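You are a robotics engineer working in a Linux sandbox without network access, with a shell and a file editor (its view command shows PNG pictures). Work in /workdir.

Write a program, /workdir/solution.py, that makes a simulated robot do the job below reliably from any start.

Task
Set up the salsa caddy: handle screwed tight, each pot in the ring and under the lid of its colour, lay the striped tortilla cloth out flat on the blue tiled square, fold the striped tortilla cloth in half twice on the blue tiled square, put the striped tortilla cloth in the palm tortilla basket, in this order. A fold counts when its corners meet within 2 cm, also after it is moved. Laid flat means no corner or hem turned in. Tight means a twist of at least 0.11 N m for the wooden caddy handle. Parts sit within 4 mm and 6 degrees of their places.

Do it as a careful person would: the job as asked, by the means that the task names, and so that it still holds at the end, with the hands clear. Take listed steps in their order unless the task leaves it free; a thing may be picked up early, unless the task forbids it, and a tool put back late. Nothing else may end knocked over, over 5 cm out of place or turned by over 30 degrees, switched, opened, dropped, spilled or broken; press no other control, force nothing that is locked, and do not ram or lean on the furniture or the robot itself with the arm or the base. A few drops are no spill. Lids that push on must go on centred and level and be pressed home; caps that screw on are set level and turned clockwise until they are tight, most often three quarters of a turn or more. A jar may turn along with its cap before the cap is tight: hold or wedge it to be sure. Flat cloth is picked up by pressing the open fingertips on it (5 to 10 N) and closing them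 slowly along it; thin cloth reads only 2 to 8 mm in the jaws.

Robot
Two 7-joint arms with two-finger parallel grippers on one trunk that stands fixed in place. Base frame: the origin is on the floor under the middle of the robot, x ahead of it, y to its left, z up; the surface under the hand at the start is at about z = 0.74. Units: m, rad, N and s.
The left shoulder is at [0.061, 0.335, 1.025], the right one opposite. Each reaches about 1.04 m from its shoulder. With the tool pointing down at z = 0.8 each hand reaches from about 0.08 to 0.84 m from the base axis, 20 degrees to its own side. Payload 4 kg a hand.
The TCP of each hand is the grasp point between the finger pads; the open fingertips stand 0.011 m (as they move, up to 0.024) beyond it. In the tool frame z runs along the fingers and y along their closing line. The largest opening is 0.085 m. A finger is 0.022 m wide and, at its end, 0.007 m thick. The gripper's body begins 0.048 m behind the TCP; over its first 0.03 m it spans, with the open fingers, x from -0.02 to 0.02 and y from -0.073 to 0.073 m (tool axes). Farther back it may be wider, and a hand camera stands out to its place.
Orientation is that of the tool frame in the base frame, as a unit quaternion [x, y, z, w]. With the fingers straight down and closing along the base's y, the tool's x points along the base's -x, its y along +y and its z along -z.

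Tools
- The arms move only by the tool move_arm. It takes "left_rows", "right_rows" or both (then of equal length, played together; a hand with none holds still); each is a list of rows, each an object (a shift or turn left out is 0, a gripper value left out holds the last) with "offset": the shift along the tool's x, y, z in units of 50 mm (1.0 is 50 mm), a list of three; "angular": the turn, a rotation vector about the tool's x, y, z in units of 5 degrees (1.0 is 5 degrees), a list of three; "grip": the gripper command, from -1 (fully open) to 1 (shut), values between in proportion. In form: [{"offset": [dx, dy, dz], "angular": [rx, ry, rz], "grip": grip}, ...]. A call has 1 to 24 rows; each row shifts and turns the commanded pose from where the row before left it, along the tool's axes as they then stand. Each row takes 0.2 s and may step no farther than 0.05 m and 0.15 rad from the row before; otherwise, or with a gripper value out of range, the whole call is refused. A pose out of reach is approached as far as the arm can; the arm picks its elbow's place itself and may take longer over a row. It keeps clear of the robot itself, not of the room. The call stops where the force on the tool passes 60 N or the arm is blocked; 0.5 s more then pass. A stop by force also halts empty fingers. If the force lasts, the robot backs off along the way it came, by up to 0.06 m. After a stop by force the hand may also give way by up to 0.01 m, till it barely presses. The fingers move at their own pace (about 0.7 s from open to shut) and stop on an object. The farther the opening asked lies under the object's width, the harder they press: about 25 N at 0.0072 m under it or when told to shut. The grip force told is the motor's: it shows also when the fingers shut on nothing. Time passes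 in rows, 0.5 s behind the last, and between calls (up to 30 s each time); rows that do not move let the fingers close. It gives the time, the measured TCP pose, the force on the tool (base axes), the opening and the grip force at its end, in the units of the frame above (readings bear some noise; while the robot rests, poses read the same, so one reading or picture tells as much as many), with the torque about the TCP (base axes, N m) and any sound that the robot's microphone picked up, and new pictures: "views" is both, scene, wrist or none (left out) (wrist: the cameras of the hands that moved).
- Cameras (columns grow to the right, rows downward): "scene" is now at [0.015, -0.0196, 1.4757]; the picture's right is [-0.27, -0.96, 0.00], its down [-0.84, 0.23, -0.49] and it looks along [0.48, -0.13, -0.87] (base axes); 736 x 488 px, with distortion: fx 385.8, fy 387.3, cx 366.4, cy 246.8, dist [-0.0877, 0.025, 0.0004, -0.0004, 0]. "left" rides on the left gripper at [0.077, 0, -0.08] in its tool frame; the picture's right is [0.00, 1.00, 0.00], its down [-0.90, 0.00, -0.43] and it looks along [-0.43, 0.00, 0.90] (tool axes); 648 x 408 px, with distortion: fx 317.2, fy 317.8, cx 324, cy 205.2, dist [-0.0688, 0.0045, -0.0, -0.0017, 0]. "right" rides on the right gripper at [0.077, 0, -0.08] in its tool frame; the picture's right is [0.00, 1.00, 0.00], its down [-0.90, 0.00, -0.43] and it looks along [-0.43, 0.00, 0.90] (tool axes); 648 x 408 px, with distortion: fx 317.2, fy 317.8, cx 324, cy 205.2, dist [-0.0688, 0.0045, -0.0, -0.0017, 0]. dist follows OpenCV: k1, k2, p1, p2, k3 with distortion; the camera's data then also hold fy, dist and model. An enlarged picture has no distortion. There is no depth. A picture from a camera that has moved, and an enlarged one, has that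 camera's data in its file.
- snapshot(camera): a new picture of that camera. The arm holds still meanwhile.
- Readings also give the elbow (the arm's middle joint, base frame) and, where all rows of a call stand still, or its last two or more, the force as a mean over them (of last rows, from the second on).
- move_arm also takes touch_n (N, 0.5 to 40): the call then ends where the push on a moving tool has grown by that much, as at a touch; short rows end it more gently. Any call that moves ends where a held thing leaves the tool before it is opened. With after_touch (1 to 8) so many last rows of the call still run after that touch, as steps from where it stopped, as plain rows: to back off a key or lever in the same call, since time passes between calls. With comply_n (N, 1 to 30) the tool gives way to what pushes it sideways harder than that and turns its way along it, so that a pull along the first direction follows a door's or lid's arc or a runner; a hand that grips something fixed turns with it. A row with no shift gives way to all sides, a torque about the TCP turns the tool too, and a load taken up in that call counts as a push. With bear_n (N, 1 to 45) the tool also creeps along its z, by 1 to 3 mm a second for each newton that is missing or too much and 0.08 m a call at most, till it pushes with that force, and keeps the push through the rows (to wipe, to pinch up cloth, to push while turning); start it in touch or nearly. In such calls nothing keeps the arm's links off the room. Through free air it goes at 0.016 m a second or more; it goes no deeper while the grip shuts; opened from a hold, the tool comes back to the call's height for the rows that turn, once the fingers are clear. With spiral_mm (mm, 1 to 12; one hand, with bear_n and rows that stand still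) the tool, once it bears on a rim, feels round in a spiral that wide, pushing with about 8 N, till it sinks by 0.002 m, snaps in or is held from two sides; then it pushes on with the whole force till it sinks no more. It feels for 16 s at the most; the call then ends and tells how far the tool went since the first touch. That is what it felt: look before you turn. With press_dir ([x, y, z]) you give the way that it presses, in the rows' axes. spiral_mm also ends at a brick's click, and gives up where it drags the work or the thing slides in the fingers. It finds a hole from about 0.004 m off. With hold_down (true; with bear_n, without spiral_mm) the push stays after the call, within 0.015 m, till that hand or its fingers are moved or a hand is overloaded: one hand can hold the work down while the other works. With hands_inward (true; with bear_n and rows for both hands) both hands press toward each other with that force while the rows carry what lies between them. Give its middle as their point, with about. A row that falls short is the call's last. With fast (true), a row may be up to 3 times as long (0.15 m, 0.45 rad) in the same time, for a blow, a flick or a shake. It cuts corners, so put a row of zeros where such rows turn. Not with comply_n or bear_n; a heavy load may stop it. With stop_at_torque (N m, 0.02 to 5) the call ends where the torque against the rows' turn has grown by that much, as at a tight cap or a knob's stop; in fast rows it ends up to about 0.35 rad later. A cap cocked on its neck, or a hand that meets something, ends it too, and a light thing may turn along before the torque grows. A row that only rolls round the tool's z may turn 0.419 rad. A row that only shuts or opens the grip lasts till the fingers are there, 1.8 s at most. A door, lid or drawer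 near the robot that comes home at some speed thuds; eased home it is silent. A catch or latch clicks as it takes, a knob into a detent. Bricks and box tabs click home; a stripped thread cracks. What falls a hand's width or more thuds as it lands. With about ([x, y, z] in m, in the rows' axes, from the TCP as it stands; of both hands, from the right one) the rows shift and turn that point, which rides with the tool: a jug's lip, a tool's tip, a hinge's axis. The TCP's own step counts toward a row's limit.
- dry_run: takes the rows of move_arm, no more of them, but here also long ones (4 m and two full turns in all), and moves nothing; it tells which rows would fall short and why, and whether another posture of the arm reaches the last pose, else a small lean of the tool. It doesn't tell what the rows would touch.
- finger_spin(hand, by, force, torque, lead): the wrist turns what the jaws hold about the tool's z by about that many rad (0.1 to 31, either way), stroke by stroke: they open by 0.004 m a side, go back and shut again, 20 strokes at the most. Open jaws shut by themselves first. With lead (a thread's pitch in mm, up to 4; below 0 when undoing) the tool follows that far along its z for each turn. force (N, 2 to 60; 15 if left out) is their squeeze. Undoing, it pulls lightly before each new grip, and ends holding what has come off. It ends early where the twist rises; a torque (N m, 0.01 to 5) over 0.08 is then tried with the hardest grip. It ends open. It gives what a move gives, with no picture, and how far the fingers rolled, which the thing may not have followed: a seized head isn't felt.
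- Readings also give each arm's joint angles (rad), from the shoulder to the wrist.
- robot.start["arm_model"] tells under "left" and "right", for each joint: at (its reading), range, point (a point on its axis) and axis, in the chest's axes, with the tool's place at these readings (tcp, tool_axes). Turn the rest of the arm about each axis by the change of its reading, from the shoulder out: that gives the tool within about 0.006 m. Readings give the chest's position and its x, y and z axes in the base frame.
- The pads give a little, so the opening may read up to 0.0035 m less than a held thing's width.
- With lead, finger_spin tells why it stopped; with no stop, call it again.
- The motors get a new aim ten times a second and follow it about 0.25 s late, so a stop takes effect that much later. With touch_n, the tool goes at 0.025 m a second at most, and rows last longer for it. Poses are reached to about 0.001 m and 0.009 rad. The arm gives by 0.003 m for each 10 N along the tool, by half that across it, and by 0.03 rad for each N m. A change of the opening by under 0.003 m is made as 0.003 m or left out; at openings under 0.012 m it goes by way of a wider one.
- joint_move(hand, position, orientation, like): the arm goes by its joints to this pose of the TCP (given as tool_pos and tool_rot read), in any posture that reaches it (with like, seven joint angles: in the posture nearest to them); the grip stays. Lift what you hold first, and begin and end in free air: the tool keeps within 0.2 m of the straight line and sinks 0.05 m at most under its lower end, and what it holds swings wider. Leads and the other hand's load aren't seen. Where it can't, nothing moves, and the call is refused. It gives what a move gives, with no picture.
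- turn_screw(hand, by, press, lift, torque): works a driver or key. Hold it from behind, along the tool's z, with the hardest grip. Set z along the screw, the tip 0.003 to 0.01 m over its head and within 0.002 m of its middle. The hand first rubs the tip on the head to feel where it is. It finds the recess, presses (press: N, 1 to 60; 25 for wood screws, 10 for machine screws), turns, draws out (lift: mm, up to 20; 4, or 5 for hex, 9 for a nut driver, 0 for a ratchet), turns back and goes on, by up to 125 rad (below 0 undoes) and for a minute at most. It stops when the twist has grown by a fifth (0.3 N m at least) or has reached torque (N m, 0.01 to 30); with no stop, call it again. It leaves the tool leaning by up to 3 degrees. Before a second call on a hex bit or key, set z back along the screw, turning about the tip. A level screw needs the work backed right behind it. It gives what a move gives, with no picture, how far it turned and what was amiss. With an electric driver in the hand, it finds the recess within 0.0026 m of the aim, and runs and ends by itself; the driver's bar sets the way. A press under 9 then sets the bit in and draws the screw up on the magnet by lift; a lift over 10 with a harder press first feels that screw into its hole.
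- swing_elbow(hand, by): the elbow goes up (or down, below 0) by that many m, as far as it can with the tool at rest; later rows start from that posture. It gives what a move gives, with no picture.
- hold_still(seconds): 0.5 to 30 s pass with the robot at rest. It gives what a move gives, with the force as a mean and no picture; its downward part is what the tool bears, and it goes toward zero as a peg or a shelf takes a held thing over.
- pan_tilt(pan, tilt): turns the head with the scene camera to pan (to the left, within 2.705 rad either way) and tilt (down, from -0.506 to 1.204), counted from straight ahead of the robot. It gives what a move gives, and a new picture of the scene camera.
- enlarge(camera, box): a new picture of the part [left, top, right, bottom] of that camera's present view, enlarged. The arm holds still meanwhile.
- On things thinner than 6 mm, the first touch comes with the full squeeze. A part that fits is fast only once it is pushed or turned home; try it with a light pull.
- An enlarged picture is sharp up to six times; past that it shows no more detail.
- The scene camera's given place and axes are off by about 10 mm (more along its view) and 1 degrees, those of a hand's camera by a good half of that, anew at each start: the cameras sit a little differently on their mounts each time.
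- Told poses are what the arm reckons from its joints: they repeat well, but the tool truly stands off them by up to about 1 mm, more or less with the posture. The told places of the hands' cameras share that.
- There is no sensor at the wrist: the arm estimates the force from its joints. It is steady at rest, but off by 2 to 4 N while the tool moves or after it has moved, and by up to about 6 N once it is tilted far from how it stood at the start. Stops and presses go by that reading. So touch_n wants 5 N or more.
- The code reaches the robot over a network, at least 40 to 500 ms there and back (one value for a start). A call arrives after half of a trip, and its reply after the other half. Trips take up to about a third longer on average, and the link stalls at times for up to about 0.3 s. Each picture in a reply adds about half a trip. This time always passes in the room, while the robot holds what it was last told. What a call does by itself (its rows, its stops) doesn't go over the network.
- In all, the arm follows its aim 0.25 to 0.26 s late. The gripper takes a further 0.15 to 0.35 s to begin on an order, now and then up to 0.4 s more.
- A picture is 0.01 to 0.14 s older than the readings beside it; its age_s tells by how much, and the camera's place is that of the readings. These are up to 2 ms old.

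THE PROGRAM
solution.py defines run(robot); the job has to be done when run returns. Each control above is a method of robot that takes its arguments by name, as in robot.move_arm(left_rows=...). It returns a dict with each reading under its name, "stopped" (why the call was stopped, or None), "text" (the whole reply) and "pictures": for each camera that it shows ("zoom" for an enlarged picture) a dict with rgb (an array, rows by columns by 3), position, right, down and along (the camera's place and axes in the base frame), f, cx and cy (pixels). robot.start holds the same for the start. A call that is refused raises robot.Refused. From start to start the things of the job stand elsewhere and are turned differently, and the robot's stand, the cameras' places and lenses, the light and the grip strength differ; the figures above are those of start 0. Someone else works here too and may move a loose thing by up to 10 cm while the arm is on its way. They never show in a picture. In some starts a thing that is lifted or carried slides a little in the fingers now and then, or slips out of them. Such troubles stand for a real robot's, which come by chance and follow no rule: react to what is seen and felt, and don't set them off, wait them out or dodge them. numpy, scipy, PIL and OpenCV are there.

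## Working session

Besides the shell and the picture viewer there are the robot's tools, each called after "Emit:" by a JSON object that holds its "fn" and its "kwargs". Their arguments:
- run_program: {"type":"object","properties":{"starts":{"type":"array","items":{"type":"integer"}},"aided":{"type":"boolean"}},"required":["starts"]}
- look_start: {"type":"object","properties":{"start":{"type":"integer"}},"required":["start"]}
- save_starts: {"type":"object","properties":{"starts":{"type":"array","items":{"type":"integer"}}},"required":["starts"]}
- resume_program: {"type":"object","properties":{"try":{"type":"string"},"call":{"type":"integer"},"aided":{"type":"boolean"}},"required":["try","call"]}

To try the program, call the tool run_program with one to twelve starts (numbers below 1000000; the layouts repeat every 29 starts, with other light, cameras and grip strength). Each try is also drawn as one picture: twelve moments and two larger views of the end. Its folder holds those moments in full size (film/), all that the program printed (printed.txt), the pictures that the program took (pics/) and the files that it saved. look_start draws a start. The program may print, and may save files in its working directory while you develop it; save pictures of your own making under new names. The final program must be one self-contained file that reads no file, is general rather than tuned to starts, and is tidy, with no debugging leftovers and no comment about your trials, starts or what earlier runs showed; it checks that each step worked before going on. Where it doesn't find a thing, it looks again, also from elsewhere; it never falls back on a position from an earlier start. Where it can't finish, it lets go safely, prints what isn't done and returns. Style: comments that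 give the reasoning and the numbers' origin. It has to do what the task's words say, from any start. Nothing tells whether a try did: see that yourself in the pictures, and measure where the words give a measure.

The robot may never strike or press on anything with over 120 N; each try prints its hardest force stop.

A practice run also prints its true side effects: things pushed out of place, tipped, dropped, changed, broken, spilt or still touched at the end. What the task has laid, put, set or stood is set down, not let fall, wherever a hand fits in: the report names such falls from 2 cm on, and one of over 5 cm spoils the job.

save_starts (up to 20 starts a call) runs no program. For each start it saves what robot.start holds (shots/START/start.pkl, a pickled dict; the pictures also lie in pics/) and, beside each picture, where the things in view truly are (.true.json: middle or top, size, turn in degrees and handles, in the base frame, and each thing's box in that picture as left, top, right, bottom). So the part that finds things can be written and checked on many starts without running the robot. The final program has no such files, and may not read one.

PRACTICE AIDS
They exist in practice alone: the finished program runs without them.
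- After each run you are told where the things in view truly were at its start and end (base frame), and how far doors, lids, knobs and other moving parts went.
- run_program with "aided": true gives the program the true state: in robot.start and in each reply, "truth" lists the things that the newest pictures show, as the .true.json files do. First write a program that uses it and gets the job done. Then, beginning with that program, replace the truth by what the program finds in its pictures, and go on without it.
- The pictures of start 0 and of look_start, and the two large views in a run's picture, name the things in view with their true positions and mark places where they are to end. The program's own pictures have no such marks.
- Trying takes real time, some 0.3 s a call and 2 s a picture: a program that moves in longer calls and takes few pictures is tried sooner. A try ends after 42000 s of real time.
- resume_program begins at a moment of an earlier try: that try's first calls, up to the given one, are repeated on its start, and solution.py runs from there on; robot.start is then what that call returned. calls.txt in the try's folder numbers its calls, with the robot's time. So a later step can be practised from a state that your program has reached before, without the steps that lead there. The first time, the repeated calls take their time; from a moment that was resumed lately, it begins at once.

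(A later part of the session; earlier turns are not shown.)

```bash
cd /workdir/dev; cat src/20_motion.py; cat src/90_main.py; cat dbg.py; cat y3.py; cat build.py; cat ed.py; cat common.py
```

```text
# ---------------------------------------------------------------- arms

OPEN = 0.085                # largest opening of a gripper
ROW_TIME = 0.2
CAMERA_AT = np.array([0.077, 0.0, -0.08])       # a hand's camera, in its tool frame
SHOULDER = {hand: np.array([0.06, 0.33 * SIDE[hand], 1.025]) for hand in HANDS}
WRIST_BACK = 0.31           # from the TCP back to the wrist's bend (arm_model)
WRIST_REACH = 0.722         # upper arm and forearm make 0.735; the rest keeps the elbow bent


def pointing_down(yaw, lean=(0, 0, 0)):
    """Tool orientation with the fingers down and closing across the direction `yaw`. The camera
    stands on the side opposite to `yaw` and looks that way. `lean` is a further rotation vector."""
    return turned(lean) @ turned(yaw * UP) @ np.diag([-1.0, 1.0, -1.0])


def fingertips(opening):
    """How far the fingertips stand beyond the TCP: they swing on 57 mm links, from 0.024 m shut
    to 0.011 m open."""
    return 0.024 - 0.057 + np.sqrt(0.057 ** 2 - ((opening - 0.012) / 2) ** 2)


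def yaw_and_lean(rot):
    lean = swing(-UP, rot[:, 2])
    return heading(-(turned(-lean) @ rot)[:, 0]), lean


def wrist_turn(hand, pos, yaw):
    """About how far from the middle of its range (+-3.05) the last joint stands at this yaw."""
    return wrap(yaw - np.pi - heading(np.asarray(pos)[:2] - SHOULDER[hand][:2]))


def wrist_reach(hand, pos, rot):
    return np.linalg.norm(pos - WRIST_BACK * rot[:, 2] - SHOULDER[hand])


def reaching(hand, pos, yaw, lean=(0, 0, 0), level_jaws=False):
    """The pose at `pos` with this yaw and lean, leaning further only if the arm is too short. With
    level_jaws it does so about its closing line, so that both fingertips stay at one height."""
    rot = pointing_down(yaw, lean)
    axis = unit(np.cross(pos - SHOULDER[hand], UP))
    if level_jaws:
        axis = rot[:, 1] * np.sign(rot[:, 1] @ axis)
    for angle in np.arange(0, 0.9, 0.01):
        if wrist_reach(hand, pos, turned(angle * axis) @ rot) < WRIST_REACH:
            break
    return np.array(pos, float), turned(angle * axis) @ rot


def looking(hand, eye, yaw=np.pi, lean=(0, 0, 0)):
    """The pose that puts the hand's camera at `eye`. Tipped by 0.25 rad, the part of its picture
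    that the fingers leave free is centred on what lies straight below; `lean` turns it from there."""
    rot = pointing_down(yaw, lean) @ turned([0, 0.25, 0])
    axis = unit(np.cross(eye - SHOULDER[hand], UP))
    for angle in np.arange(0, 0.9, 0.02):
        leaned = turned(angle * axis) @ rot
        if wrist_reach(hand, eye - leaned @ CAMERA_AT, leaned) < WRIST_REACH:
            break
    return eye - leaned @ CAMERA_AT, leaned


class Leg:
    """One straight stretch of a move. poses: {hand: (position, orientation) or None to stay};
    opening: of those hands' jaws, set at once, or (from, to) to go there evenly."""

    def __init__(self, poses, speed=0.22, opening=None, rows=1):
        self.poses, self.speed, self.opening, self.rows = poses, speed, opening, rows


class Rig:
    """The robot's controls, in terms of poses in the base frame."""

    def __init__(self, robot):
        self.robot, self.state = robot, robot.start
        self.mounts = {camera: np.zeros(6) for camera in ("scene",) + HANDS}
        self.head = robot.start["pictures"].get("scene")

    def call(self, control, **arguments):
        try:
            reply = getattr(self.robot, control)(**arguments)
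        except self.robot.Refused as refusal:
            raise Trouble(f"{control} was refused: {refusal}") from None
        if "left_tool_pos" in reply:
            self.state = reply
        return reply

    def pos(self, hand):
        return np.array(self.state[f"{hand}_tool_pos"])

    def rot(self, hand):
        return Rotation.from_quat(self.state[f"{hand}_tool_rot"]).as_matrix()

    def opening(self, hand):
        return self.state[f"{hand}_opening"]

    def force(self, hand):
        return np.array(self.state.get(f"{hand}_mean force", self.state[f"{hand}_ft_force"]))

    def shifted(self, hand, shift):
        return self.pos(hand) + shift, self.rot(hand)

    def raised(self, hand, height):
        """The present pose, moved up to `height` over the table if it is lower."""
        return self.shifted(hand, UP * max(0.0, TABLE + height - self.pos(hand)[2]))

    def rows(self, legs):
        """The rows of move_arm for these legs. Position, yaw and lean change evenly, and the yaw
        goes the way round that stays within the last joint's range."""
        hands = [hand for hand in HANDS if any(hand in leg.poses for leg in legs)]
        rows, now = {hand: [] for hand in hands}, {}
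        for hand in hands:
            pos, (yaw, lean) = self.pos(hand), yaw_and_lean(self.rot(hand))
            by_joint = np.pi + heading(pos - SHOULDER[hand]) - SIDE[hand] * self.state[f"{hand}_joint angles"][6]
            now[hand] = np.concatenate([pos, [by_joint + wrap(yaw - by_joint)], lean])
        for leg in legs:
            goal, count = dict(now), leg.rows
            for hand, pose in leg.poses.items():
                if pose is None:
                    continue
                yaw, lean = yaw_and_lean(pose[1])
                middle = np.pi + heading(pose[0] - SHOULDER[hand])
                yaw = now[hand][3] + wrap(yaw - now[hand][3])
                if abs(yaw - middle) > np.pi and abs(yaw - now[hand][3]) > 0.3:
                    yaw = middle + wrap(yaw - middle)
                goal[hand] = np.concatenate([pose[0], [yaw], lean])
                change = goal[hand] - now[hand]
                count = max(count, np.linalg.norm(change[:3]) / (leg.speed * ROW_TIME),
                            np.linalg.norm(change[3:]) / 0.13)      # a row may turn 0.15 rad
            count = int(np.ceil(count))
            for hand in hands:
                steps = np.linspace(now[hand], goal[hand], count + 1)
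                for number, (a, b) in enumerate(zip(steps, steps[1:]), 1):
                    rot = pointing_down(a[3], a[4:])
                    row = {"offset": (rot.T @ (b[:3] - a[:3]) / 0.05).tolist(),
                           "angular": (rotvec_of(rot.T @ pointing_down(b[3], b[4:])) / np.radians(5)).tolist()}
                    if leg.opening is not None and hand in leg.poses:
                        first, last = np.broadcast_to(leg.opening, 2)
                        width = first + (last - first) * number / count
                        row["grip"] = float(np.clip(1 - 2 * width / OPEN, -1, 1))
                    rows[hand].append(row)
            now = goal
        return rows

    def move(self, *legs, **options):
        """Run the legs. Returns whether a stop that was asked for (touch_n, stop_at_torque)
        ended them; any other stop, or a pose out of reach, raises Trouble."""
        rows = self.rows(legs)
        for first in range(0, len(next(iter(rows.values()))), 24):
            reply = self.call("move_arm", **{f"{hand}_rows": part[first:first + 24] for hand, part in rows.items()},
                              **options)
            if reply["stopped"] and "asked" in reply["stopped"]:
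                return True
            if reply["stopped"]:
                raise Trouble(reply["stopped"])
            if "out of reach" in reply["text"]:
                raise Trouble("a pose was out of reach")
        return False

    def go(self, hand, pose=None, speed=0.22, opening=None, rows=1, **options):
        return self.move(Leg({hand: pose}, speed, opening, rows), **options)

    def can_move(self, *legs):
        """Whether the arms can follow these legs (at most 24 rows are asked about, spread evenly)."""
        merged = {}
        for hand, rows in self.rows(legs).items():
            merged[f"{hand}_rows"] = []
            for group in np.array_split(np.arange(len(rows)), min(24, len(rows))):
                shift, rot = np.zeros(3), np.eye(3)
                for number in group:
                    shift = shift + rot @ rows[number]["offset"]
                    rot = rot @ turned(np.radians(5) * np.array(rows[number]["angular"]))
                merged[f"{hand}_rows"].append({"offset": shift.tolist(),
                                               "angular": (rotvec_of(rot) / np.radians(5)).tolist()})
        return "would fall short" not in self.call("dry_run", **merged)["text"]

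    def home(self, hand):
        """High up beside the work, the elbow straight up, the last joint in mid-range."""
        if self.pos(hand)[2] < TABLE + 0.22:
            self.go(hand, reaching(hand, above(self.pos(hand), 0.24), *yaw_and_lean(self.rot(hand))))
        self.call("joint_move", hand=hand, position=[0.46, 0.40 * SIDE[hand], TABLE + 0.31],
                  orientation=Rotation.from_matrix(pointing_down(np.pi)).as_quat().tolist(),
                  like=[-0.17, 0.27, 0.0, 1.55, 0.0, 1.3, 0.17])

    def unwind(self, hand):
        """Work close to the shoulder winds the first joints up toward their ends; undo that."""
        angles = self.state[f"{hand}_joint angles"]
        if abs(angles[0]) > 1.5 or abs(angles[2]) > 0.7:
            self.home(hand)

    def snap(self, camera):
        return View(self.call("snapshot", camera=camera)["pictures"][camera], camera, self.mounts[camera])

    def look(self, poses):
        """Take the open hands to these poses; returns their cameras' views."""
        self.move(Leg(poses, opening=OPEN))
        return [self.snap(hand) for hand in poses]

    def look_from(self, hand, xy, height, yaw=np.pi, lean=(0, 0, 0)):
        return self.look({hand: looking(hand, above(xy, height), yaw, lean)})[0]

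    def turn_head(self, xy):
        """Aim the scene camera, which stands 0.74 m over the table, at a point on it."""
        tilt = min(np.arctan2(0.74, np.hypot(*xy[:2])), 1.2)
        self.head = self.call("pan_tilt", pan=heading(xy), tilt=float(tilt))["pictures"]["scene"]
        return View(self.head, "scene", self.mounts["scene"])

    def zoom(self, xy, radius):
        """The scene camera's enlarged view of the table within `radius` of xy."""
        ring = above(xy[:2] + radius * toward(np.arange(8) * np.pi / 4).T, 0.02)
        pixels = View(self.head, "scene", self.mounts["scene"]).project(ring)
        size = np.array(self.head["rgb"].shape[1::-1])
        low, high = np.clip(pixels.min(axis=0), 0, size - 60), np.clip(pixels.max(axis=0), 60, size)
        box = [int(value) for value in (*low, *high)]
        return View(self.call("enlarge", camera="scene", box=box)["pictures"]["zoom"], "scene", self.mounts["scene"])


# ---------------------------------------------------------------- the job

def find_workplace(rig):
    """Find the tiled square with the head, then use its stars to calibrate all three cameras."""
    for hand in HANDS:
        rig.home(hand)
    for aim in ((0.5, 0.0), (0.5, 0.25), (0.5, -0.25), (0.8, 0.0)):
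        square = find_square(rig.turn_head(np.array(aim)))
        if square:
            break
    else:
        raise Trouble("the blue tiled square was not seen")
    rig.turn_head(square.world((0, 0.05)))
    views = [rig.zoom(square.centre, 0.25)]
    for hand in HANDS:
        views += [rig.look_from(hand, square.world((x, y * SIDE[hand])), height, np.pi + turn * SIDE[hand])
                  for x, y, height, turn in ((0, 0.03, 0.4, 1.57), (0, 0.15, 0.36, 0), (0.04, 0, 0.3, 0),
                                             (0, -0.15, 0.36, 0), (0, 0, 0.4, -1.57))]
        rig.home(hand)
    square, rig.mounts = calibrate(views, square)
    return square


def persist(step, *arguments, tries=4):
    """Run a step, which looks anew each time, until it works."""
    for left in range(tries - 1, -1, -1):
        try:
            return step(*arguments)
        except Trouble as trouble:
            print(f"{step.__name__}: {trouble}")
            if not left:
                raise
# ---- debug wrapper (development only)
import time as _time, pickle as _pickle, builtins as _b, traceback as _tb
np.set_printoptions(precision=4,suppress=True,linewidth=200)
TRUTH={}
def log(*a):
    with open('out.txt','a') as f: _b.print(*a,file=f)
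_call=Rig.call
_n=[0]; _t0=_time.time()
def _note(r,name,args):
    for x in r.get('truth') or []: TRUTH[x['name']]=x
    with open('log.pkl','ab') as f:
        _pickle.dump((_n[0],name,{k:v for k,v in r.items() if k!='pictures'}),f)
def _dcall(self,control,**k):
    t=_time.time()
    try: r=_call(self,control,**k)
    except Trouble as e:
        log('   REFUSED',control,e); raise
    _n[0]+=1
    _note(r,control,k)
    if 'left_tool_pos' in r and control not in('snapshot','enlarge'):
        hs=[h for h in HANDS if h+'_rows' in k or k.get('hand')==h]
        extra=[l for l in r['text'].split('\n') if not l.startswith(('left_','right_','chest','head','clock','truth','stopped','left joints allow','right joints allow'))]
        opts={a:b for a,b in k.items() if not a.endswith('_rows') and a not in('position','orientation','like')}
        log(f"  #{_n[0]} {control} t={r['clock']} real={_time.time()-_t0:.0f}",opts or '',*[f"{h[0]}[{len(k.get(h+'_rows',()))}] p={r[h+'_tool_pos']} F={r[h+'_ft_force']} Mz={r[h+'_moment'][2]} o={r[h+'_opening']} g={r[h+'_finger_force']} q7={r[h+'_joint angles'][6]} e={r[h+'_elbow']}" for h in hs],r['stopped'] or '',extra or '')
    else: log(f"  #{_n[0]} {control}",k.get('camera',''))
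    return r
Rig.call=_dcall
_init=Rig.__init__
def _dinit(self,robot):
    _init(self,robot); _note(robot.start,'start',{})
Rig.__init__=_dinit
def keep(name,obj): _pickle.dump(obj,open(name+'.pkl','wb'))
NAME={'red pot':'red salsa pot','green pot':'green salsa pot','white pot':'white cream pot','red lid':'red pot lid','green lid':'green pot lid','white lid':'white pot lid','brown handle':'wooden caddy handle'}
HALF={'pot':.021,'lid':.015,'handle':.062}
def perr(p):
    t=TRUTH.get(NAME.get(str(p)))
    s=f"{p} s{p.support:.2f} t{np.degrees(p.tilt):.0f}"
    return s+(f"/{t['tilt']} e{((p.at(HALF[p.kind])-t['centre'])*1e3).round(1)}" if t else f" {p.foot}")
def note(tag,*a):
    log('NOTE',tag,*[perr(x) if isinstance(x,Part) and tag!='seat' else (round(float(x),4) if isinstance(x,(float,np.floating)) else x) for x in a])
def print(*a): log('PRINT',*a)
_lay=Layout.__init__
def _dlay(self,*a):
    _lay(self,*a); t=TRUTH.get('stone caddy base')
    log('NOTE layout stud',((self.stud-t['centre'])[:2]*1e3).round(1) if t else self.stud,' | '.join(perr(t) if t.kind!='ring' else '%.2f'%t.support for t in self.tops.values()),'H %.2f'%self.handle.support,'loose',*['%s%s%.2f'%(p.colour[0],p.kind[0],p.support) for p in self.loose.values()])
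Layout.__init__=_dlay
def run(robot):
    rig=Rig(robot)
    try:
        square=persist(find_workplace,rig); keep('cal',(square.centre,square.yaw,rig.mounts,TRUTH)); log('NOTE square',(square.centre-TRUTH['blue tiled square']['top'][:2])*1e3,square.yaw)
        caddy=Caddy(rig,square)
        persist(caddy.mount_handle)
        for kind in ('pot','lid'):
            for colour in COLOURS: persist(caddy.place,kind,colour,tries=3)
    except Exception: log(_tb.format_exc())
    for n in ['stone caddy base',*NAME.values()]: log('END',n,TRUTH[n]['centre'],TRUTH[n]['tilt'],TRUTH[n]['foot_top_z'])
import glob,sys
def source(extra=()):
    return ''.join(open(f).read() for f in sorted(glob.glob('/workdir/dev/src/*.py'))).rstrip('\n')+'\n'+''.join('\n'+open(f).read() for f in extra)
if __name__=='__main__':
    open('/workdir/dev/sol.py','w').write(source())
    open('/workdir/solution.py','w').write(source(sys.argv[1:]))
    compile(open('/workdir/solution.py').read(),'solution.py','exec')
def sub(f,a,b,n=1):
    p='/workdir/dev/'+(f if '/' in f or not f[0].isdigit() else 'src/'+f); s=open(p).read()
    assert s.count(a)>=1,('missing',f,a[:60])
    assert n!=1 or s.count(a)==1,('many',f,a[:60])
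    open(p,'w').write(s.replace(a,b))
def between(f,a,b,new):
    p='/workdir/dev/'+(f if '/' in f or not f[0].isdigit() else 'src/'+f); s=open(p).read()
    i=s.index(a); j=s.index(b,i+1) if b else len(s)
    open(p,'w').write(s[:i]+new+s[j:])
import sys,time; sys.path.insert(0,'/workdir/dev')
import build; exec(build.source())
from logs import *
from montage import montage
np.set_printoptions(precision=3,suppress=True,linewidth=200)
def camname(p):
    c=p.split('_')[-1][:-4]; return 'scene' if c=='zoom' else c
def survey(run):
    c,y,m,T=pickle.load(open(run+'/cal.pkl','rb'))
    P=sorted(glob.glob(run+'/pics/*.png'))[3:]
    return Frame(c,y),[View(pic(p),camname(p),m[camname(p)]) for p in P],T
def bgr(a): return np.ascontiguousarray(np.clip(a*180,0,255).astype(np.uint8)[::-1,::-1,::-1])
SURVEYS=sorted(glob.glob('/workdir/runs/006_*'))
def crop(v,p,r,curves=(),size=240,layer=None):
    c=v.project(np.array([p]))[0]; w=r*v.focal[0]/np.linalg.norm(p-v.pos); s=size/2/w
    M=np.array([[s,0,size/2-s*c[0]],[0,s,size/2-s*c[1]]])
    src=v.picture['rgb'][:,:,::-1] if layer is None else np.dstack([np.clip(layer*300,0,255).astype(np.uint8)]*3)
    im=cv2.warpAffine(np.ascontiguousarray(src),M,(size,size),flags=cv2.INTER_CUBIC)
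    for P,col in curves:
        for q in v.project(P)@M[:,:2].T+M[:,2]: cv2.circle(im,tuple(int(round(a)) for a in q),1,col,-1)
    return im
def views_of(run,mounts=None):
    if mounts is None: mounts=pickle.load(open(run+'/cal.pkl','rb'))[2]
    P=sorted(glob.glob(run+'/pics/*.png'),key=lambda p:int(p.split('/')[-1].split('_')[0]))[3:]
    V=[]
    for p in P:
        v=View(pic(p),camname(p),mounts[camname(p)]); v.name=p.split('/')[-1][:-4]; V.append(v)
    return V
```

```bash
cd /workdir/dev; cat src/30_parts.py
```

```text
# ---------------------------------------------------------------- seeing the caddy's parts

COLOURS = ("red", "green", "white")
RIM = 0.029                 # pots, lids and rings all have a rim of this radius, to 1 mm
# The circles (radius, height over the foot) that outline each part, measured in pictures. Of pots
# and rings only the top edge counts: their glazed walls mirror the table and have no clear outline.
PROFILE = {"pot": [(0.0286, 0.042)],
           "lid": [(0.0293, 0.008), (0.0293, 0.006), (0.007, 0.03)],
           "ring": [(0.0297, 0.012)],
           "handle": [(0.014, 0.0), (0.014, 0.112), (0.011, 0.12), (0.005, 0.124)]}
PLATE = 0.018               # thickness of the stone base
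SEAT = {"ring": PLATE, "pot": PLATE, "lid": PLATE + 0.036}      # each foot's height; a lid's plug is 6 mm deep
BASE_RADIUS = 0.098
RING_CIRCLE = 0.0643        # from the stud to the middle of each ring
BOARD = 0.008               # thickness of the prep board
UPRIGHT = (0.01, 0.01, 30, 1, 1)        # trust in a guess whose height and tilt are known


def tint(rgb, colour):
    """How strongly each pixel has a part's colour: 0.25 to 0.8 on the part, 0 on the table."""
    red, green, blue = np.moveaxis(rgb, -1, 0)
    if colour == "red":
        strength = red - np.maximum(green, blue) - np.abs(green - blue)
    elif colour == "green":
        strength = 2 * (green - np.maximum(0.85 * red, 1.2 * blue))
    elif colour == "white":
        strength = rgb.min(axis=-1) - 0.7 * np.ptp(rgb, axis=-1) - 0.15
    else:       # brown: redder than the table, however dark, but yellower or darker than the red glaze
        redder = np.clip((0.75 * red - green) / (red + 0.1) * 6, 0, 0.7)
        strength = redder * np.clip((0.25 - tint(rgb, "red")) * 8, 0, 1) * (blue < green + 0.25 * (red - green))
    return np.maximum(strength, 0)


class Part:
    """A turned part: the middle of its foot and its axis. `support` is the share of its outline
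    that the pictures bore out."""

    def __init__(self, kind, colour, foot, axis=UP, support=0.0):
        self.kind, self.colour, self.support = kind, colour, support
        self.foot, self.axis = np.array(foot, float), np.array(axis, float)

    def __str__(self):
        return f"{self.colour} {self.kind}"

    @property
    def tilt(self):
        return np.linalg.norm(swing(UP, self.axis))

    def at(self, height):
        return self.foot + height * self.axis

    def points(self):
        circle = OUTWARD @ turned(swing(UP, self.axis))[:, :2].T
        return np.concatenate([self.at(height) + radius * circle for radius, height in PROFILE[self.kind]])

    def layer(self, view):
        """A picture in which this part is bright against what lies round it."""
        layer = tint(view.rgb, self.colour)
        if self.kind == "pot" and self.colour != "white":
            # Red salsa may reach the brim of either pot, and highlights on the brim have no colour.
            layer = np.maximum(layer, tint(view.rgb, "red")) + view.rgb[..., COLOURS.index(self.colour)] / 2
        return layer


OUTWARD = toward(np.arange(60) * 2 * np.pi / 60).T


def edges_near(view, layer, points, reach):
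    """For each outward direction in the picture: which of the points lies farthest that way,
    the pixel within `reach` of it where the layer falls most steeply, and that pixel's weight
    (NaN where it can't be seen)."""
    pixels = view.project(points)
    farthest = np.argmax(pixels @ OUTWARD.T, axis=0)
    steps = np.arange(-reach - 1.5, reach + 1.6, 0.25)
    probes = pixels[farthest, None] + steps[:, None] * OUTWARD[:, None]
    fall = -ndimage.gaussian_filter1d(view.at_pixels(probes, layer), 3.5, axis=1, order=1, mode="nearest")
    best = (np.arange(len(OUTWARD)), np.argmax(fall * np.exp(-0.5 * (steps / reach) ** 4), axis=1))
    weight = np.where(view.shows(probes).all(axis=1), np.clip(fall[best] / 0.015, 0, 1), np.nan)
    return farthest, probes[best], weight


def fit_part(views, guess, reaches=(0.007, 0.004, 0.003, 0.002), trust=(0.01, 0.01, 0.01, 0.002, 0.002)):
    """Fit a part's place and tilt to its outline in the views, searching ever closer. `trust`
    weighs the guess's x, y, z and two tilts against one point of the outline."""
    views = [view for view in views if view.shows(view.project(guess.points())).mean() > 0.4]
    if not views:
        return Part(guess.kind, guess.colour, guess.foot, guess.axis)
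    layers = [guess.layer(view) for view in views]
    scales = [np.linalg.norm(guess.foot - view.pos) / view.focal[0] for view in views]      # m a pixel

    def part_of(x):
        return Part(guess.kind, guess.colour, x[:3], unit([x[3], x[4], 1]))

    def misfit(x):
        points = part_of(x).points()
        return np.concatenate([np.sum((view.project(points[farthest]) - found) * OUTWARD, axis=1) * scale
                               for view, scale, (farthest, found, _) in zip(views, scales, edges)])

    def robust_misfit(x):
        capped = np.tanh(misfit(x) * 3 / reach) * reach / 3
        return np.concatenate([np.nan_to_num(weight) * capped, (x - start) * trust])

    start = x = np.concatenate([guess.foot, guess.axis[:2] / guess.axis[2]])
    for reach in reaches:
        edges = [edges_near(view, layer, part_of(x).points(), reach / scale)
                 for view, layer, scale in zip(views, layers, scales)]
        weight = np.concatenate([edge[2] for edge in edges])
        x = least_squares(robust_misfit, x, x_scale=[1, 1, 1, 30, 30], ftol=1e-3, method="lm").x
    part = part_of(x)
    part.support = np.nansum(weight * (np.abs(misfit(x)) < 0.001)) / max(np.isfinite(weight).sum(), 40)
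    return part


def sweep(views, chart, colour, heights):
    """For each height, the mean over the views of a colour's strength on the chart."""
    layers = [tint(view.rgb, colour) for view in views]
    for height in heights:
        drawn = [view.draw(chart, height, layer) for view, layer in zip(views, layers)]
        count = sum(seen.astype(np.float32) for _, seen in drawn)
        yield sum(layer * seen for layer, seen in drawn) / np.maximum(count, 1.5)


def find_rims(views, chart, colour):
    """Centres of the rims of one colour on a chart, the clearest first. A rim stands still from
    view to view, and so stays sharp in their mean, only in the plane of its own height."""
    reach = int(RIM / chart.cell) + 4
    radius = np.hypot(*np.mgrid[-reach:reach + 1, -reach:reach + 1]) * chart.cell
    inner, outer = np.abs(radius - RIM + 0.002) < 0.002, np.abs(radius - RIM - 0.0035) < 0.0025
    kernel = np.float32(inner / inner.sum() - outer / outer.sum())
    heights = np.arange(0.008, 0.07, 0.008)
    scores = [cv2.filter2D(np.minimum(mean, 0.6), -1, kernel) for mean in sweep(views, chart, colour, heights)]
    level, score = np.argmax(scores, axis=0), np.max(scores, axis=0)
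    rims = []
    while len(rims) < 4 and score.max() > 0.1:      # true rims score 0.14 to 0.55
        peak = np.unravel_index(np.argmax(score), score.shape)
        rims.append(above(chart.xy[peak], heights[level[peak]]))
        score[np.linalg.norm(chart.xy - chart.xy[peak], axis=-1) < 1.7 * RIM] = 0
    return rims


def fit_leaning(views, kind, colour, rim):
    """The pot or lid that has this rim. It may lean on the board's edge, so leaning guesses are
    tried too unless the level one fits well."""
    best = None
    for lean in [(0, 0), *0.3 * OUTWARD[::10]]:
        axis = unit([*lean, 1])
        part = fit_part(views, Part(kind, colour, rim - PROFILE[kind][0][1] * axis, axis))
        best = part if best is None or part.support > best.support else best
        if best.support > 0.8:
            break
    return best


def find_handle(views, chart):
    """The upright handle: the one place that is brown at every height, from every side."""
    score = np.mean(list(sweep(views, chart, "brown", (0.03, 0.06, 0.09, 0.12))), axis=0)
    score = cv2.GaussianBlur(score, (0, 0), 0.004 / chart.cell)
    return fit_part(views, Part("handle", "brown", above(chart.xy[np.unravel_index(np.argmax(score), score.shape)], BOARD)),
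                    (0.012, 0.007, 0.004, 0.003, 0.002), (0.01, 0.01, 0.01, 1, 1))


def seated(part):
    """Whether a ring, pot or lid on the base is level and at its height, to the task's 4 mm and
    6 degrees. Ring and pot then centre what is in them."""
    return abs(part.foot[2] - TABLE - SEAT[part.kind]) < 0.004 and part.tilt < np.radians(6)


class Layout:
    """Where the caddy's parts are, from a set of views. By colour, `tops` holds the topmost part at
    each ring and `rings` the middle of its floor; `loose` holds the other parts by (kind, colour).
    A lid on a pot has nearly the pot's outline, so `lidded` tells on which one was set."""

    def __init__(self, views, chart, lidded):
        rims = {colour: find_rims(views, chart, colour) for colour in COLOURS}
        # The base is where three rims, one of each colour, lie evenly round a middle.
        three = min(itertools.product(*rims.values()), key=unevenness, default=None)
        if three is None or unevenness(three) > 0.015:
            raise Trouble("the base's three rings were not seen")
        self.tops, self.loose = {}, {}
        for colour, on_base in zip(COLOURS, three):
            for rim in rims[colour]:
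                if rim is not on_base:
                    part = fit_leaning(views, "pot" if rim[2] > TABLE + 0.03 else "lid", colour, rim)
                    if part.support > 0.45:
                        self.loose.setdefault((part.kind, colour), part)
            kind = "ring" if on_base[2] < TABLE + 0.045 else "pot"      # their rims: 0.03 and 0.06 m high
            if kind == "pot" and colour in lidded and ("lid", colour) not in self.loose:
                kind = "lid"
            for later in list(SEAT)[list(SEAT).index(kind) + 1:]:
                if (later, colour) not in self.loose:
                    raise Trouble(f"the {colour} {later} was not seen")
            self.tops[colour] = (fit_part(views, Part(kind, colour, above(on_base, PLATE)), trust=UPRIGHT)
                                 if kind == "ring" else fit_leaning(views, kind, colour, on_base))
        self.handle = find_handle(views, chart)
        if self.handle.support < 0.4:
            raise Trouble("the handle was not seen standing")
        self.rings = {colour: above(top.at(PROFILE[top.kind][0][1]), PLATE) for colour, top in self.tops.items()}
        self.stud = np.mean(list(self.rings.values()), axis=0)
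        self.handle_on = dist(self.handle.foot, self.stud) < 0.008
        # A ring hidden under a part that sits askew lies a third of a turn from a well seen one.
        anchor = heading(max(self.tops.values(), key=seated).foot - self.handle.foot)
        thirds = above(self.handle.foot[:2] + RING_CIRCLE * toward(anchor + np.arange(3) * 2 * np.pi / 3).T, PLATE)
        for colour, top in self.tops.items():
            if not seated(top):
                self.loose[top.kind, colour] = top
                self.rings[colour] = min(thirds, key=lambda third: dist(third, top.foot))

    def obstacles(self, but):
        """(place, radius, height of the top) of the base and all pots and lids but one."""
        things = [(self.stud, BASE_RADIUS, PLATE + 0.014)]
        for part in [*self.tops.values(), *self.loose.values()]:
            if part is not but:
                top = part.points()[:, 2].max() - TABLE
                things.append((part.at(0.03), RIM if top > 0.04 else RIM / 2, top))    # a low lid: its knob
        return things


def unevenness(three):
    """How far three points are from lying as the base's rings do."""
    return max(abs(dist(a, b) - np.sqrt(3) * RING_CIRCLE) for a, b in itertools.combinations(three, 2))
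```

```bash
cd /workdir/dev; cat src/40_caddy.py
```

```text
# ---------------------------------------------------------------- setting up the caddy

# For each kind of part: its width in the jaws, the opening to come down with, and the TCP's height
# over its foot. The pads then cover a pot's upright wall, a lid's knob and the handle's head.
GRASP = {"pot": (0.057, 0.072, 0.040), "lid": (0.016, 0.036, 0.040), "handle": (0.028, 0.05, 0.104)}
TIGHT = 0.16                # N m: the task's 0.11, and more than the reading's noise on top
WRIST_LIMIT = 2.7           # of the last joint's 3.05 rad


def room_for_hand(angle):
    """How far from the mounted handle the tool's axis must stay, by the angle between its yaw and
    the way to the handle: first the hand's flat back faces it, then its knuckles, then its camera."""
    return np.interp(np.abs(wrap(angle)), [0.5, 1.2, np.pi], [0.062, 0.11, 0.14])


class Caddy:
    """Builds the caddy with the right hand, on whose side all its parts lie."""

    hand = "right"

    def __init__(self, rig, square):
        self.rig, self.square = rig, square
        self.layout, self.lidded = None, set()
        self.held = self.first_seen = None      # the part in the jaws and its first picture, in the tool's frame

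    def survey(self):
        """Look over the table right of the square; if that fails, again from higher and wider."""
        close = [(x, y, 0.33) for x, y in ((-0.08, -0.1), (-0.1, -0.3), (-0.08, -0.5), (0.12, -0.44), (0.03, -0.3),
                                           (0.12, -0.16))]
        wide = [(x, y, 0.42) for x, y in ((0.1, 0.0), (-0.1, 0.0), (-0.05, -0.2), (-0.12, -0.4), (-0.05, -0.6),
                                          (0.14, -0.55), (0.16, -0.38), (0.14, -0.22))]
        for stations in (close, wide):
            self.rig.unwind(self.hand)
            views = [self.rig.look_from(self.hand, self.square.world((x, y)), height) for x, y, height in stations]
            try:
                self.layout = Layout(views, Chart(self.square, (-0.26, 0.34), (-0.68, 0.12), 0.0025), self.lidded)
                return self.layout
            except Trouble:
                if stations is wide:
                    raise

    def look_closer(self, part):
        """Fit a leaning or badly seen part again, from three sides of its own axis."""
        rim, views = part.at(PROFILE[part.kind][0][1]), []
        for side in OUTWARD[::20]:
            way = unit(part.axis * [0.6, 0.6, 1] + [*0.25 * side, 0])
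            views.append(self.rig.look_from(self.hand, rim + 0.26 * way / way[2], 0.31, lean=swing(UP, way) / 2))
        closer = fit_leaning(views, part.kind, part.colour, rim)
        note("closer", part, closer)
        if closer.support < 0.5:
            raise Trouble(f"the {part} was not made out")
        part.foot, part.axis = closer.foot, closer.axis

    def stands(self, view, part):
        """Whether a new view still shows the part where it was found."""
        again = fit_part([view], part, (0.005, 0.003, 0.002), (0.3, 0.3, *UPRIGHT[2:]))
        note("stands", part, again.support, dist(again.foot, part.foot))
        return again.support > 0.3 and dist(again.foot, part.foot) < 0.004

    def grasp_yaw(self, part, wanted):
        """The yaw that keeps the fingers clearest of the part's neighbours and the camera clear of
        the handle; among equally good ones, the nearest to the wrist turn that is wanted."""
        def merit(turn):
            along = toward(middle + turn)
            fingers = [part.at(0.03)[:2] + side * (GRASP[part.kind][1] / 2 + 0.008) * along[::-1] * [1, -1]
                       for side in (-1, 1)]
            room = [dist(finger, place) - radius for finger in fingers
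                    for place, radius, top in self.layout.obstacles(part) if TABLE + top > part.at(0.015)[2]]
            to_handle = self.layout.stud - part.at(0.12)
            room.append(np.hypot(*to_handle[:2]) - room_for_hand(middle + turn - heading(to_handle)))
            return (0 if part.kind == "handle" else min(min(room), 0.03)) - 0.002 * abs(turn - wanted)

        middle = np.pi + heading(part.foot - SHOULDER[self.hand])
        return middle + max(np.arange(-2.2, 2.21, 0.1), key=merit)

    def pick(self, part, wanted_turn=0.0):
        """Take a part along its own axis, and lift it a little."""
        rig, hand = self.rig, self.hand
        width, opening, height = GRASP[part.kind]
        if part.kind != "handle" and (part.tilt > 0.1 or part.support < 0.7):
            self.look_closer(part)
        rig.unwind(hand)
        yaw = self.grasp_yaw(part, wanted_turn)
        lean = swing(UP, part.axis) * (part.tilt > 0.1)     # less than 6 degrees is the fit's noise
        pos, rot = reaching(hand, part.at(height), yaw, lean)
        near = pos - 0.045 * rot[:, 2]
        rig.move(Leg({hand: reaching(hand, above(near, 0.2), yaw, lean)}, opening=OPEN), Leg({hand: (near, rot)}))
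        if not self.stands(rig.snap(hand), part):
            raise Trouble(f"the {part} is no longer where it was seen")
        rig.move(Leg({hand: None}, opening=opening), Leg({hand: (pos + 0.02 * part.axis, rot)}, 0.06))
        if rig.go(hand, (pos, rot), 0.025, touch_n=8):
            raise Trouble(f"the fingers met something on the way to the {part}")
        rig.move(Leg({hand: None}, opening=(opening, width), rows=3), Leg({hand: None}, opening=0))
        if abs(rig.opening(hand) - width) > 0.005:
            raise Trouble(f"the jaws read {rig.opening(hand):.3f} m, not the width of the {part}")
        # The pads centre and align the part along their closing line, the tool's y.
        axis = unit(rig.rot(hand).T @ turned(lean) @ UP * [1, 0, 1])
        middle = rig.rot(hand).T @ (part.at(height) - rig.pos(hand)) * [1, 0, 1]
        self.held = Part(part.kind, part.colour, middle - height * axis, axis)
        self.first_seen = self.see_held(rig.snap(hand))
        rig.go(hand, rig.shifted(hand, 0.018 * UP), 0.04)

    def held_now(self):
        pos, rot, held = self.rig.pos(self.hand), self.rig.rot(self.hand), self.held
        return Part(held.kind, held.colour, pos + rot @ held.foot, rot @ held.axis)

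    def holding_at(self, foot, yaw):
        """The pose that has the held part upright with its foot at this point."""
        lean = swing(pointing_down(yaw) @ self.held.axis, UP)
        _, rot = reaching(self.hand, foot - pointing_down(yaw, lean) @ self.held.foot, yaw, lean)
        return foot - rot @ self.held.foot, rot

    def see_held(self, view):
        """The held part as the hand's camera shows it, in the tool's frame."""
        pos, rot = self.rig.pos(self.hand), self.rig.rot(self.hand)
        seen = fit_part([view], self.held_now(), (0.008, 0.005, 0.003, 0.002), (2, 2, 0.1, 0.01, 0.01))
        note("held", self.held_now(), seen)
        return Part(seen.kind, seen.colour, rot.T @ (seen.foot - pos), rot.T @ seen.axis, seen.support)

    def check_hold(self):
        """Feel that the part is still held, and see whether it has slid. One close picture tells
        its pose only to about 2 mm and 4 degrees, so just a larger change since the grasp counts."""
        if abs(self.rig.opening(self.hand) - GRASP[self.held.kind][0]) > 0.008:
            raise Trouble(f"the {self.held} slipped out of the fingers")
        view = self.rig.snap(self.hand)
        seen, first, height = self.see_held(view), self.first_seen, GRASP[self.held.kind][2]
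        slide, turn = seen.at(height) - first.at(height), swing(first.axis, seen.axis) * [0, 1, 0]
        note("slide", slide * 1000, np.degrees(turn))
        if seen.support > 0.5 and (np.linalg.norm(slide) > 0.0025 or np.linalg.norm(turn) * height > 0.003):
            axis = turned(turn) @ self.held.axis
            self.held = Part(seen.kind, seen.colour, self.held.at(height) + slide * [1, 0, 1] - height * axis, axis)
            self.first_seen = seen
        return view

    def route(self, part, goal, yaw):
        """Poses that carry the held part to over `goal`: low, but 15 mm clear of what it crosses,
        and round the mounted handle, which is taller than the fingers are long."""
        hand, stud, start = self.hand, self.layout.stud[:2], self.held_now().foot[:2]
        share = np.linspace(0, 1, 13)
        first = wrist_turn(hand, start, yaw_and_lean(self.rig.rot(hand))[0])
        turns = first + (wrist_turn(hand, goal, yaw) - first) * share
        yaws = turns + np.pi + np.linspace(*(heading(end[:2] - SHOULDER[hand][:2]) for end in (start, goal)), len(share))
        points = np.linspace(start, goal[:2], len(share))
        if part.kind != "handle":
            bearings = heading(start - stud) + wrap(heading(goal[:2] - stud) - heading(start - stud)) * share
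            radii = np.maximum(np.linspace(dist(start, stud), dist(goal, stud), len(share)),
                               room_for_hand(yaws - bearings - np.pi) + 0.004)
            points[1:-1] = (stud + radii[:, None] * toward(bearings).T)[1:-1]
        heights = [max([BOARD] + [top for place, radius, top in self.layout.obstacles(part)
                                  if dist(point, place) < radius + 0.055]) + 0.015 for point in points]
        heights = ndimage.maximum_filter1d(heights, 3)
        heights = np.minimum(np.maximum.accumulate(heights), np.maximum.accumulate(heights[::-1])[::-1])
        return [self.holding_at(above(point, height), angle) for point, height, angle in zip(points, heights, yaws)]

    def follow(self, poses):
        self.rig.move(*(Leg({self.hand: pose}, 0.1) for pose in poses))

    def lower(self, foot, yaw):
        """Lower the held part till it touches; returns how far over `foot` its own foot stopped."""
        self.rig.go(self.hand, self.holding_at(foot - 0.006 * UP, yaw), 0.015, touch_n=6)
        return self.held_now().foot[2] - foot[2]

    def release(self, kind):
        self.rig.go(self.hand, opening=GRASP[kind][1])
        self.held = None
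        yaw, lean = yaw_and_lean(self.rig.rot(self.hand))
        self.rig.move(*(Leg({self.hand: reaching(self.hand, pos, yaw, lean)}, speed) for pos, speed in
                        ((self.rig.pos(self.hand) + 0.035 * UP, 0.06), (above(self.rig.pos(self.hand), 0.2), 0.15))))

    def bring(self, part, goal, yaw, seat):
        """Carry a part to `goal` and let `seat` set it in; if that fails, put it back."""
        way = []
        try:
            self.pick(part, wrist_turn(self.hand, goal, yaw))
            way = self.route(part, goal, yaw)
            self.follow(way)
            view = self.check_hold()
            if not any([self.stands(view, top) for top in self.layout.tops.values() if top is not part]):
                raise Trouble("the base is no longer where it was seen")
            seat(goal, yaw)
        except Trouble:
            if way and self.rig.opening(self.hand) > GRASP[part.kind][0] - 0.008:
                self.follow(way[::-1])
                self.lower(above(part.foot, 0), yaw_and_lean(way[0][1])[0])
            raise
        finally:
            self.release(part.kind)

    def onto_stud(self, goal, yaw):
        """The handle's bore takes the stud from about 1.2 mm off and then sinks 9 mm onto the
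        thread, which begins 5 mm over the plate. Try the aim, then two circles round it."""
        for offset in [(0, 0), *0.0017 * OUTWARD[::10], *0.0032 * OUTWARD[::5]]:
            aim = goal + [*offset, 0]
            self.rig.go(self.hand, self.holding_at(aim + 0.018 * UP, yaw), 0.03)
            gap = self.lower(aim, yaw)
            note("peck", offset, gap)
            if gap < 0.009:
                return
            self.rig.go(self.hand, self.rig.shifted(self.hand, 0.004 * UP))
        raise Trouble("the handle did not go onto the stud")

    def into_seat(self, goal, yaw):
        """A pot in its ring, or a lid on its pot. One that lands on the rim stops 6 to 12 mm high."""
        for offset in [(0, 0), *0.002 * OUTWARD[::10]]:
            aim = goal + [*offset, 0]
            self.rig.go(self.hand, self.holding_at(aim + 0.017 * UP, yaw), 0.06)
            gap = self.lower(aim, yaw)
            note("seat", self.held, offset, gap)
            if gap < 0.003:
                return
            self.rig.go(self.hand, self.rig.shifted(self.hand, 0.008 * UP))
            self.check_hold()
        raise Trouble(f"the {self.held} did not go into its seat")

    def tighten(self):
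        """Spin the handle down its five turns of 1.25 mm thread, and prove the twist."""
        rig, hand = self.rig, self.hand
        _, opening, height = GRASP["handle"]
        pos = self.layout.handle.at(height)
        yaw = np.pi + heading(pos - SHOULDER[hand])
        rig.unwind(hand)
        rig.move(Leg({hand: reaching(hand, above(pos, 0.2), yaw)}, opening=OPEN),
                 Leg({hand: reaching(hand, pos + 0.045 * UP, yaw)}))
        try:
            if not self.stands(rig.snap(hand), self.layout.handle):
                raise Trouble("the base is no longer where it was seen")
            rig.go(hand, reaching(hand, pos, yaw), 0.06, opening)
            for _ in range(6):      # a call turns about 15 rad at most
                if rig.call("finger_spin", hand=hand, by=15, force=20, torque=0.16, lead=1.25)["stopped"]:
                    if any(self.twist(angle) > TIGHT for angle in (0.03, 0.06, 0.12)):
                        return self.make_room()
            raise Trouble("the handle did not get tight")
        finally:
            self.release("handle")

    def twist(self, angle):
        """The torque with which the handle resists a small further turn. The reading drifts while
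        the arm moves, so it is taken at rest, against the reading once the jaws have let go."""
        rig, hand = self.rig, self.hand
        rig.go(hand, opening=0)
        rig.go(hand, (rig.pos(hand), turned(-angle * UP) @ rig.rot(hand)), rows=4)
        twisting = rig.state[f"{hand}_moment"][2]
        rig.go(hand, opening=GRASP["handle"][1])
        note("twist", angle, twisting - rig.state[f"{hand}_moment"][2])
        return twisting - rig.state[f"{hand}_moment"][2]

    def make_room(self):
        """If the base crowds the square, lift it aside by its handle, by less than the 5 cm allowed."""
        rig, hand = self.rig, self.hand
        overlap = self.square.local(self.layout.stud)[1] + BASE_RADIUS + SQUARE / 2
        shift = np.append(-self.square.axes[1] * min(overlap + 0.03, 0.044), 0)
        if overlap < -0.015 or any(dist(self.layout.stud + shift, part.foot) < BASE_RADIUS + RIM + 0.01
                                   for part in self.layout.loose.values()):
            return
        rig.go(hand, opening=0)
        rig.move(*(Leg({hand: rig.shifted(hand, step)}, 0.025) for step in (0.012 * UP, shift + 0.012 * UP, shift)))

    def mount_handle(self):
        if not self.survey().handle_on:
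            stud = self.layout.stud
            self.bring(self.layout.handle, stud, np.pi + heading(stud - SHOULDER[self.hand]), self.onto_stud)
            if not self.survey().handle_on:
                raise Trouble("the handle does not stand on the stud")
        self.tighten()
        self.layout = None

    def place(self, kind, colour):
        """One pot or lid; the survey that checks it also serves the next part."""
        layout = self.layout or self.survey()
        try:
            if (kind, colour) in layout.loose:
                goal = above(layout.rings[colour], SEAT[kind])
                # The hand's flat back goes toward the handle, as far as the wrist's range allows.
                yaw = heading(layout.stud - goal)
                turn = wrist_turn(self.hand, goal, yaw)
                self.bring(layout.loose[kind, colour], goal, yaw - turn + np.clip(turn, -WRIST_LIMIT, WRIST_LIMIT),
                           self.into_seat)
                if kind == "lid":
                    self.lidded.add(colour)
                if (kind, colour) in self.survey().loose:
                    raise Trouble(f"the {colour} {kind} is not seen in its place")
        except Trouble:
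            self.layout = None
            raise
```

```bash
cd /workdir; ls runs; ls runs/005_start8 runs/005_start8/pics | head -60; cat dev/montage.py dev/logs.py; cat dev/x3.py; which gcc cc g++ clang; python3 -c "import numba" ; pip list 2>/dev/null | head -40
```

```text
003_start0
004_start16
004_start24
005_start14
005_start16
005_start17
005_start18
005_start24
005_start8
006_start11
006_start15
006_start16
006_start18
006_start2
006_start24
006_start25
006_start27
006_start28
006_start5
006_start7
006_start8
007_start0
007_start11
007_start14
007_start3
008_start3
009_start16
009_start24
009_start27
009_start5
010_start16
010_start24
010_start27
010_start5
runs/005_start8:
calls.txt
film
film.png
log.pkl
pics
printed.txt
solution.py

runs/005_start8/pics:
000_left.json
000_left.png
000_right.json
000_right.png
000_scene.json
000_scene.png
008_scene.json
008_scene.png
012_zoom.json
012_zoom.png
014_left.json
014_left.png
016_left.json
016_left.png
017_left.json
017_left.png
017_scene.json
017_scene.png
018_zoom.json
018_zoom.png
024_zoom.json
024_zoom.png
import sys, cv2, numpy as np
def montage(paths, out, cols=3, w=600, labels=None):
    ims=[]
    for i,p in enumerate(paths):
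        im=cv2.imread(p) if isinstance(p,str) else p
        if im.ndim==2: im=cv2.cvtColor(im,cv2.COLOR_GRAY2BGR)
        s=w/im.shape[1]
        im=cv2.resize(im,None,fx=s,fy=s,interpolation=cv2.INTER_AREA if s<1 else cv2.INTER_CUBIC)
        lab=labels[i] if labels else (p[-34:] if isinstance(p,str) else str(i))
        cv2.putText(im,lab,(5,16),cv2.FONT_HERSHEY_SIMPLEX,0.5,(0,0,0),3)
        cv2.putText(im,lab,(5,16),cv2.FONT_HERSHEY_SIMPLEX,0.5,(0,255,255),1)
        ims.append(im)
    h=max(i.shape[0] for i in ims)
    rows=(len(ims)+cols-1)//cols
    M=np.zeros((rows*h,cols*w,3),np.uint8)
    for i,im in enumerate(ims):
        r,c=divmod(i,cols)
        M[r*h:r*h+im.shape[0],c*w:c*w+im.shape[1]]=im[:,:w]
    cv2.imwrite(out,M)
if __name__=='__main__':
    montage(sys.argv[4:],sys.argv[1],int(sys.argv[2]),int(sys.argv[3]))
import pickle,json,glob,cv2,numpy as np,os
def load(run):
    out=[]
    with open(run+'/log.pkl','rb') as f:
        while True:
            try: out.append(pickle.load(f))
            except EOFError: break
    return out
def pic(path):
    c=json.load(open(path[:-4]+'.json')); c={k:(np.array(v) if isinstance(v,list) else v) for k,v in c.items()}
    c['rgb']=cv2.imread(path)[:,:,::-1].copy(); return c
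def run(robot):
    b=B(robot); sq=np.array(b.T['blue tiled square']['top']); pi=np.pi
    b.cam=robot.start['pictures']['scene']; home(b)
    r=b.call('pan_tilt',pan=float(np.arctan2(sq[1]-0.03,sq[0])),tilt=float(np.arctan2(0.74,np.hypot(*sq[:2])+0.03))); b.cam=r['pictures']['scene']
    zoom(b,sq); zoom(b,sq+[0,-.3,0],.36); zoom(b,sq+[0.05,.33,0],.36)
    def view(h,d,yaw,pitch): b.move([{h:V(h,sq+d,yaw,pitch)}],views='wrist')
    for h,s in (('left',1),('right',-1)):
        view(h,[0,-s*.03,.3],pi-s*pi/2,0.15)
        view(h,[0.07,0,.3],pi,0.1)
        view(h,[0,s*.1,.3],pi+s*pi/2,0)
        if h=='left':
            view(h,[-.05,.32,.3],pi,0.2); view(h,[.15,.36,.3],pi,0.4); view(h,[.2,.28,.3],pi,0.3)
            b.move([{h:L(h,[.42,.45,1.03],pi)}])
    h='right'
    for d in ([-.07,-.14,.3],[-.07,-.26,.3],[-.07,-.38,.3],[-.07,-.5,.3],[.08,-.42,.3],[.08,-.24,.3]): view(h,d,pi,0.25)
    c=np.array(b.T['stone caddy base']['centre'])-sq; c[2]=0
    view(h,c+[0,.04,.22],pi,0.25); view(h,c+[0,-.04,.22],pi,0.25)
    b.move([{'left':V('left',sq+[.03,.13,.47],pi,.22),'right':V('right',sq+[.03,-.13,.47],pi,.22)}],views='both')which: no gcc in (/usr/local/sbin:/usr/local/bin:/usr/sbin:/usr/bin:/sbin:/bin)
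which: no cc in (/usr/local/sbin:/usr/local/bin:/usr/sbin:/usr/bin:/sbin:/bin)
which: no g++ in (/usr/local/sbin:/usr/local/bin:/usr/sbin:/usr/bin:/sbin:/bin)
which: no clang in (/usr/local/sbin:/usr/local/bin:/usr/sbin:/usr/bin:/sbin:/bin)
Traceback (most recent call last):
  File "<string>", line 1, in <module>
    import numba
ModuleNotFoundError: No module named 'numba'
```

```bash
cd /workdir; cat dev/x2.py; cd dev; python3 montage.py ../view/a.png 4 480 $(for s in 8 14 16 17; do ls ../runs/005_start$s/pics/01[2678]_{zoom,left}.png ../runs/005_start$s/pics/024_zoom.png 2>/dev/null | grep -v 016_left; done)
```

```text
def run(robot):
    b=B(robot); C=b.cloth(); sq=np.array(b.T['blue tiled square']['top'])
    b.cam=robot.start['pictures']['scene']; home(b)
    var=int(b.cam['f']*10)%4; print('var',var)
    c=np.array(b.T['striped tortilla cloth']['centre']); c[0]-=0.04; h='left'
    b.move([{h:L(h,[c[0],c[1],0.86],np.pi,g_of(0.04))},{h:L(h,[c[0],c[1],0.772],np.pi),'step':.02}])
    b.move([{h:L(h,[c[0],c[1],0.773],np.pi,1),'n':4}])
    b.move([{h:L(h,[c[0],c[1],0.9],np.pi)},{h:L(h,[sq[0]+.1,sq[1]+.05,1.12],np.pi)}],views='scene'); C=b.cloth()
    i=np.argmin(C[:,2]); ln=1.12-C[i,2]; print('low',i,ln)
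    b.move([{h:L(h,[sq[0]+.15,sq[1]+.05,.74+ln],np.pi)},{h:L(h,[sq[0]+.1-ln*.3,sq[1]+.05,.74+ln*.7],np.pi)},{h:L(h,[sq[0]+.1-ln*.9,sq[1]+.05,.78],np.pi)},{h:(None,None,g_of(.05)),'n':3}])
    b.move([{h:L(h,[sq[0]-.1,sq[1]+.05,.9],np.pi)},{h:L(h,[.42,.45,1.0],np.pi)}]); C=zoom(b,sq)
    cen=np.array(b.T['striped tortilla cloth']['centre']); d=cen-C[i]; d[2]=0; d/=np.linalg.norm(d)
    yaw=np.arctan2(d[1],d[0])+(np.pi/2 if var%2 else 0); yaw=(yaw-np.pi/2)%np.pi+np.pi/2
    p=C[i]+d*(0.025 if var<2 else 0.015); w=0.04
    b.move([{h:L(h,[p[0],p[1],0.86],yaw,g_of(w))},{h:L(h,[p[0],p[1],0.775],yaw),'step':.03}])
    b.move([{h:L(h,[p[0],p[1],0.755],yaw)}],touch_n=5,views='wrist')
    z=b.pose(h)[0][2]
    b.move([{h:L(h,[p[0],p[1],z+0.002],yaw,(g_of(w),1)),'n':6},{'n':2}],views='wrist'); b.cloth()
    b.move([{h:L(h,[p[0],p[1],0.8],yaw),'n':3},{h:L(h,[sq[0]-.1,sq[1]+.05,1.2],np.pi)}],views='both'); b.cloth()
    zoom(b,[sq[0]-.1,sq[1]+.05,1.0],.25)
    b.move([{h:L(h,[sq[0]-.19,sq[1],1.15],np.pi)},{h:L(h,[sq[0]-.05,sq[1],1.0],np.pi)},{h:L(h,[sq[0]+.19,sq[1],.775],np.pi)}]); b.move([{h:(None,None,g_of(.05)),'n':2}])
    b.move([{h:L(h,[sq[0]+.15,sq[1]+.05,.9],np.pi)},{h:L(h,[.42,.45,1.0],np.pi)}]); C=zoom(b,sq)
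```

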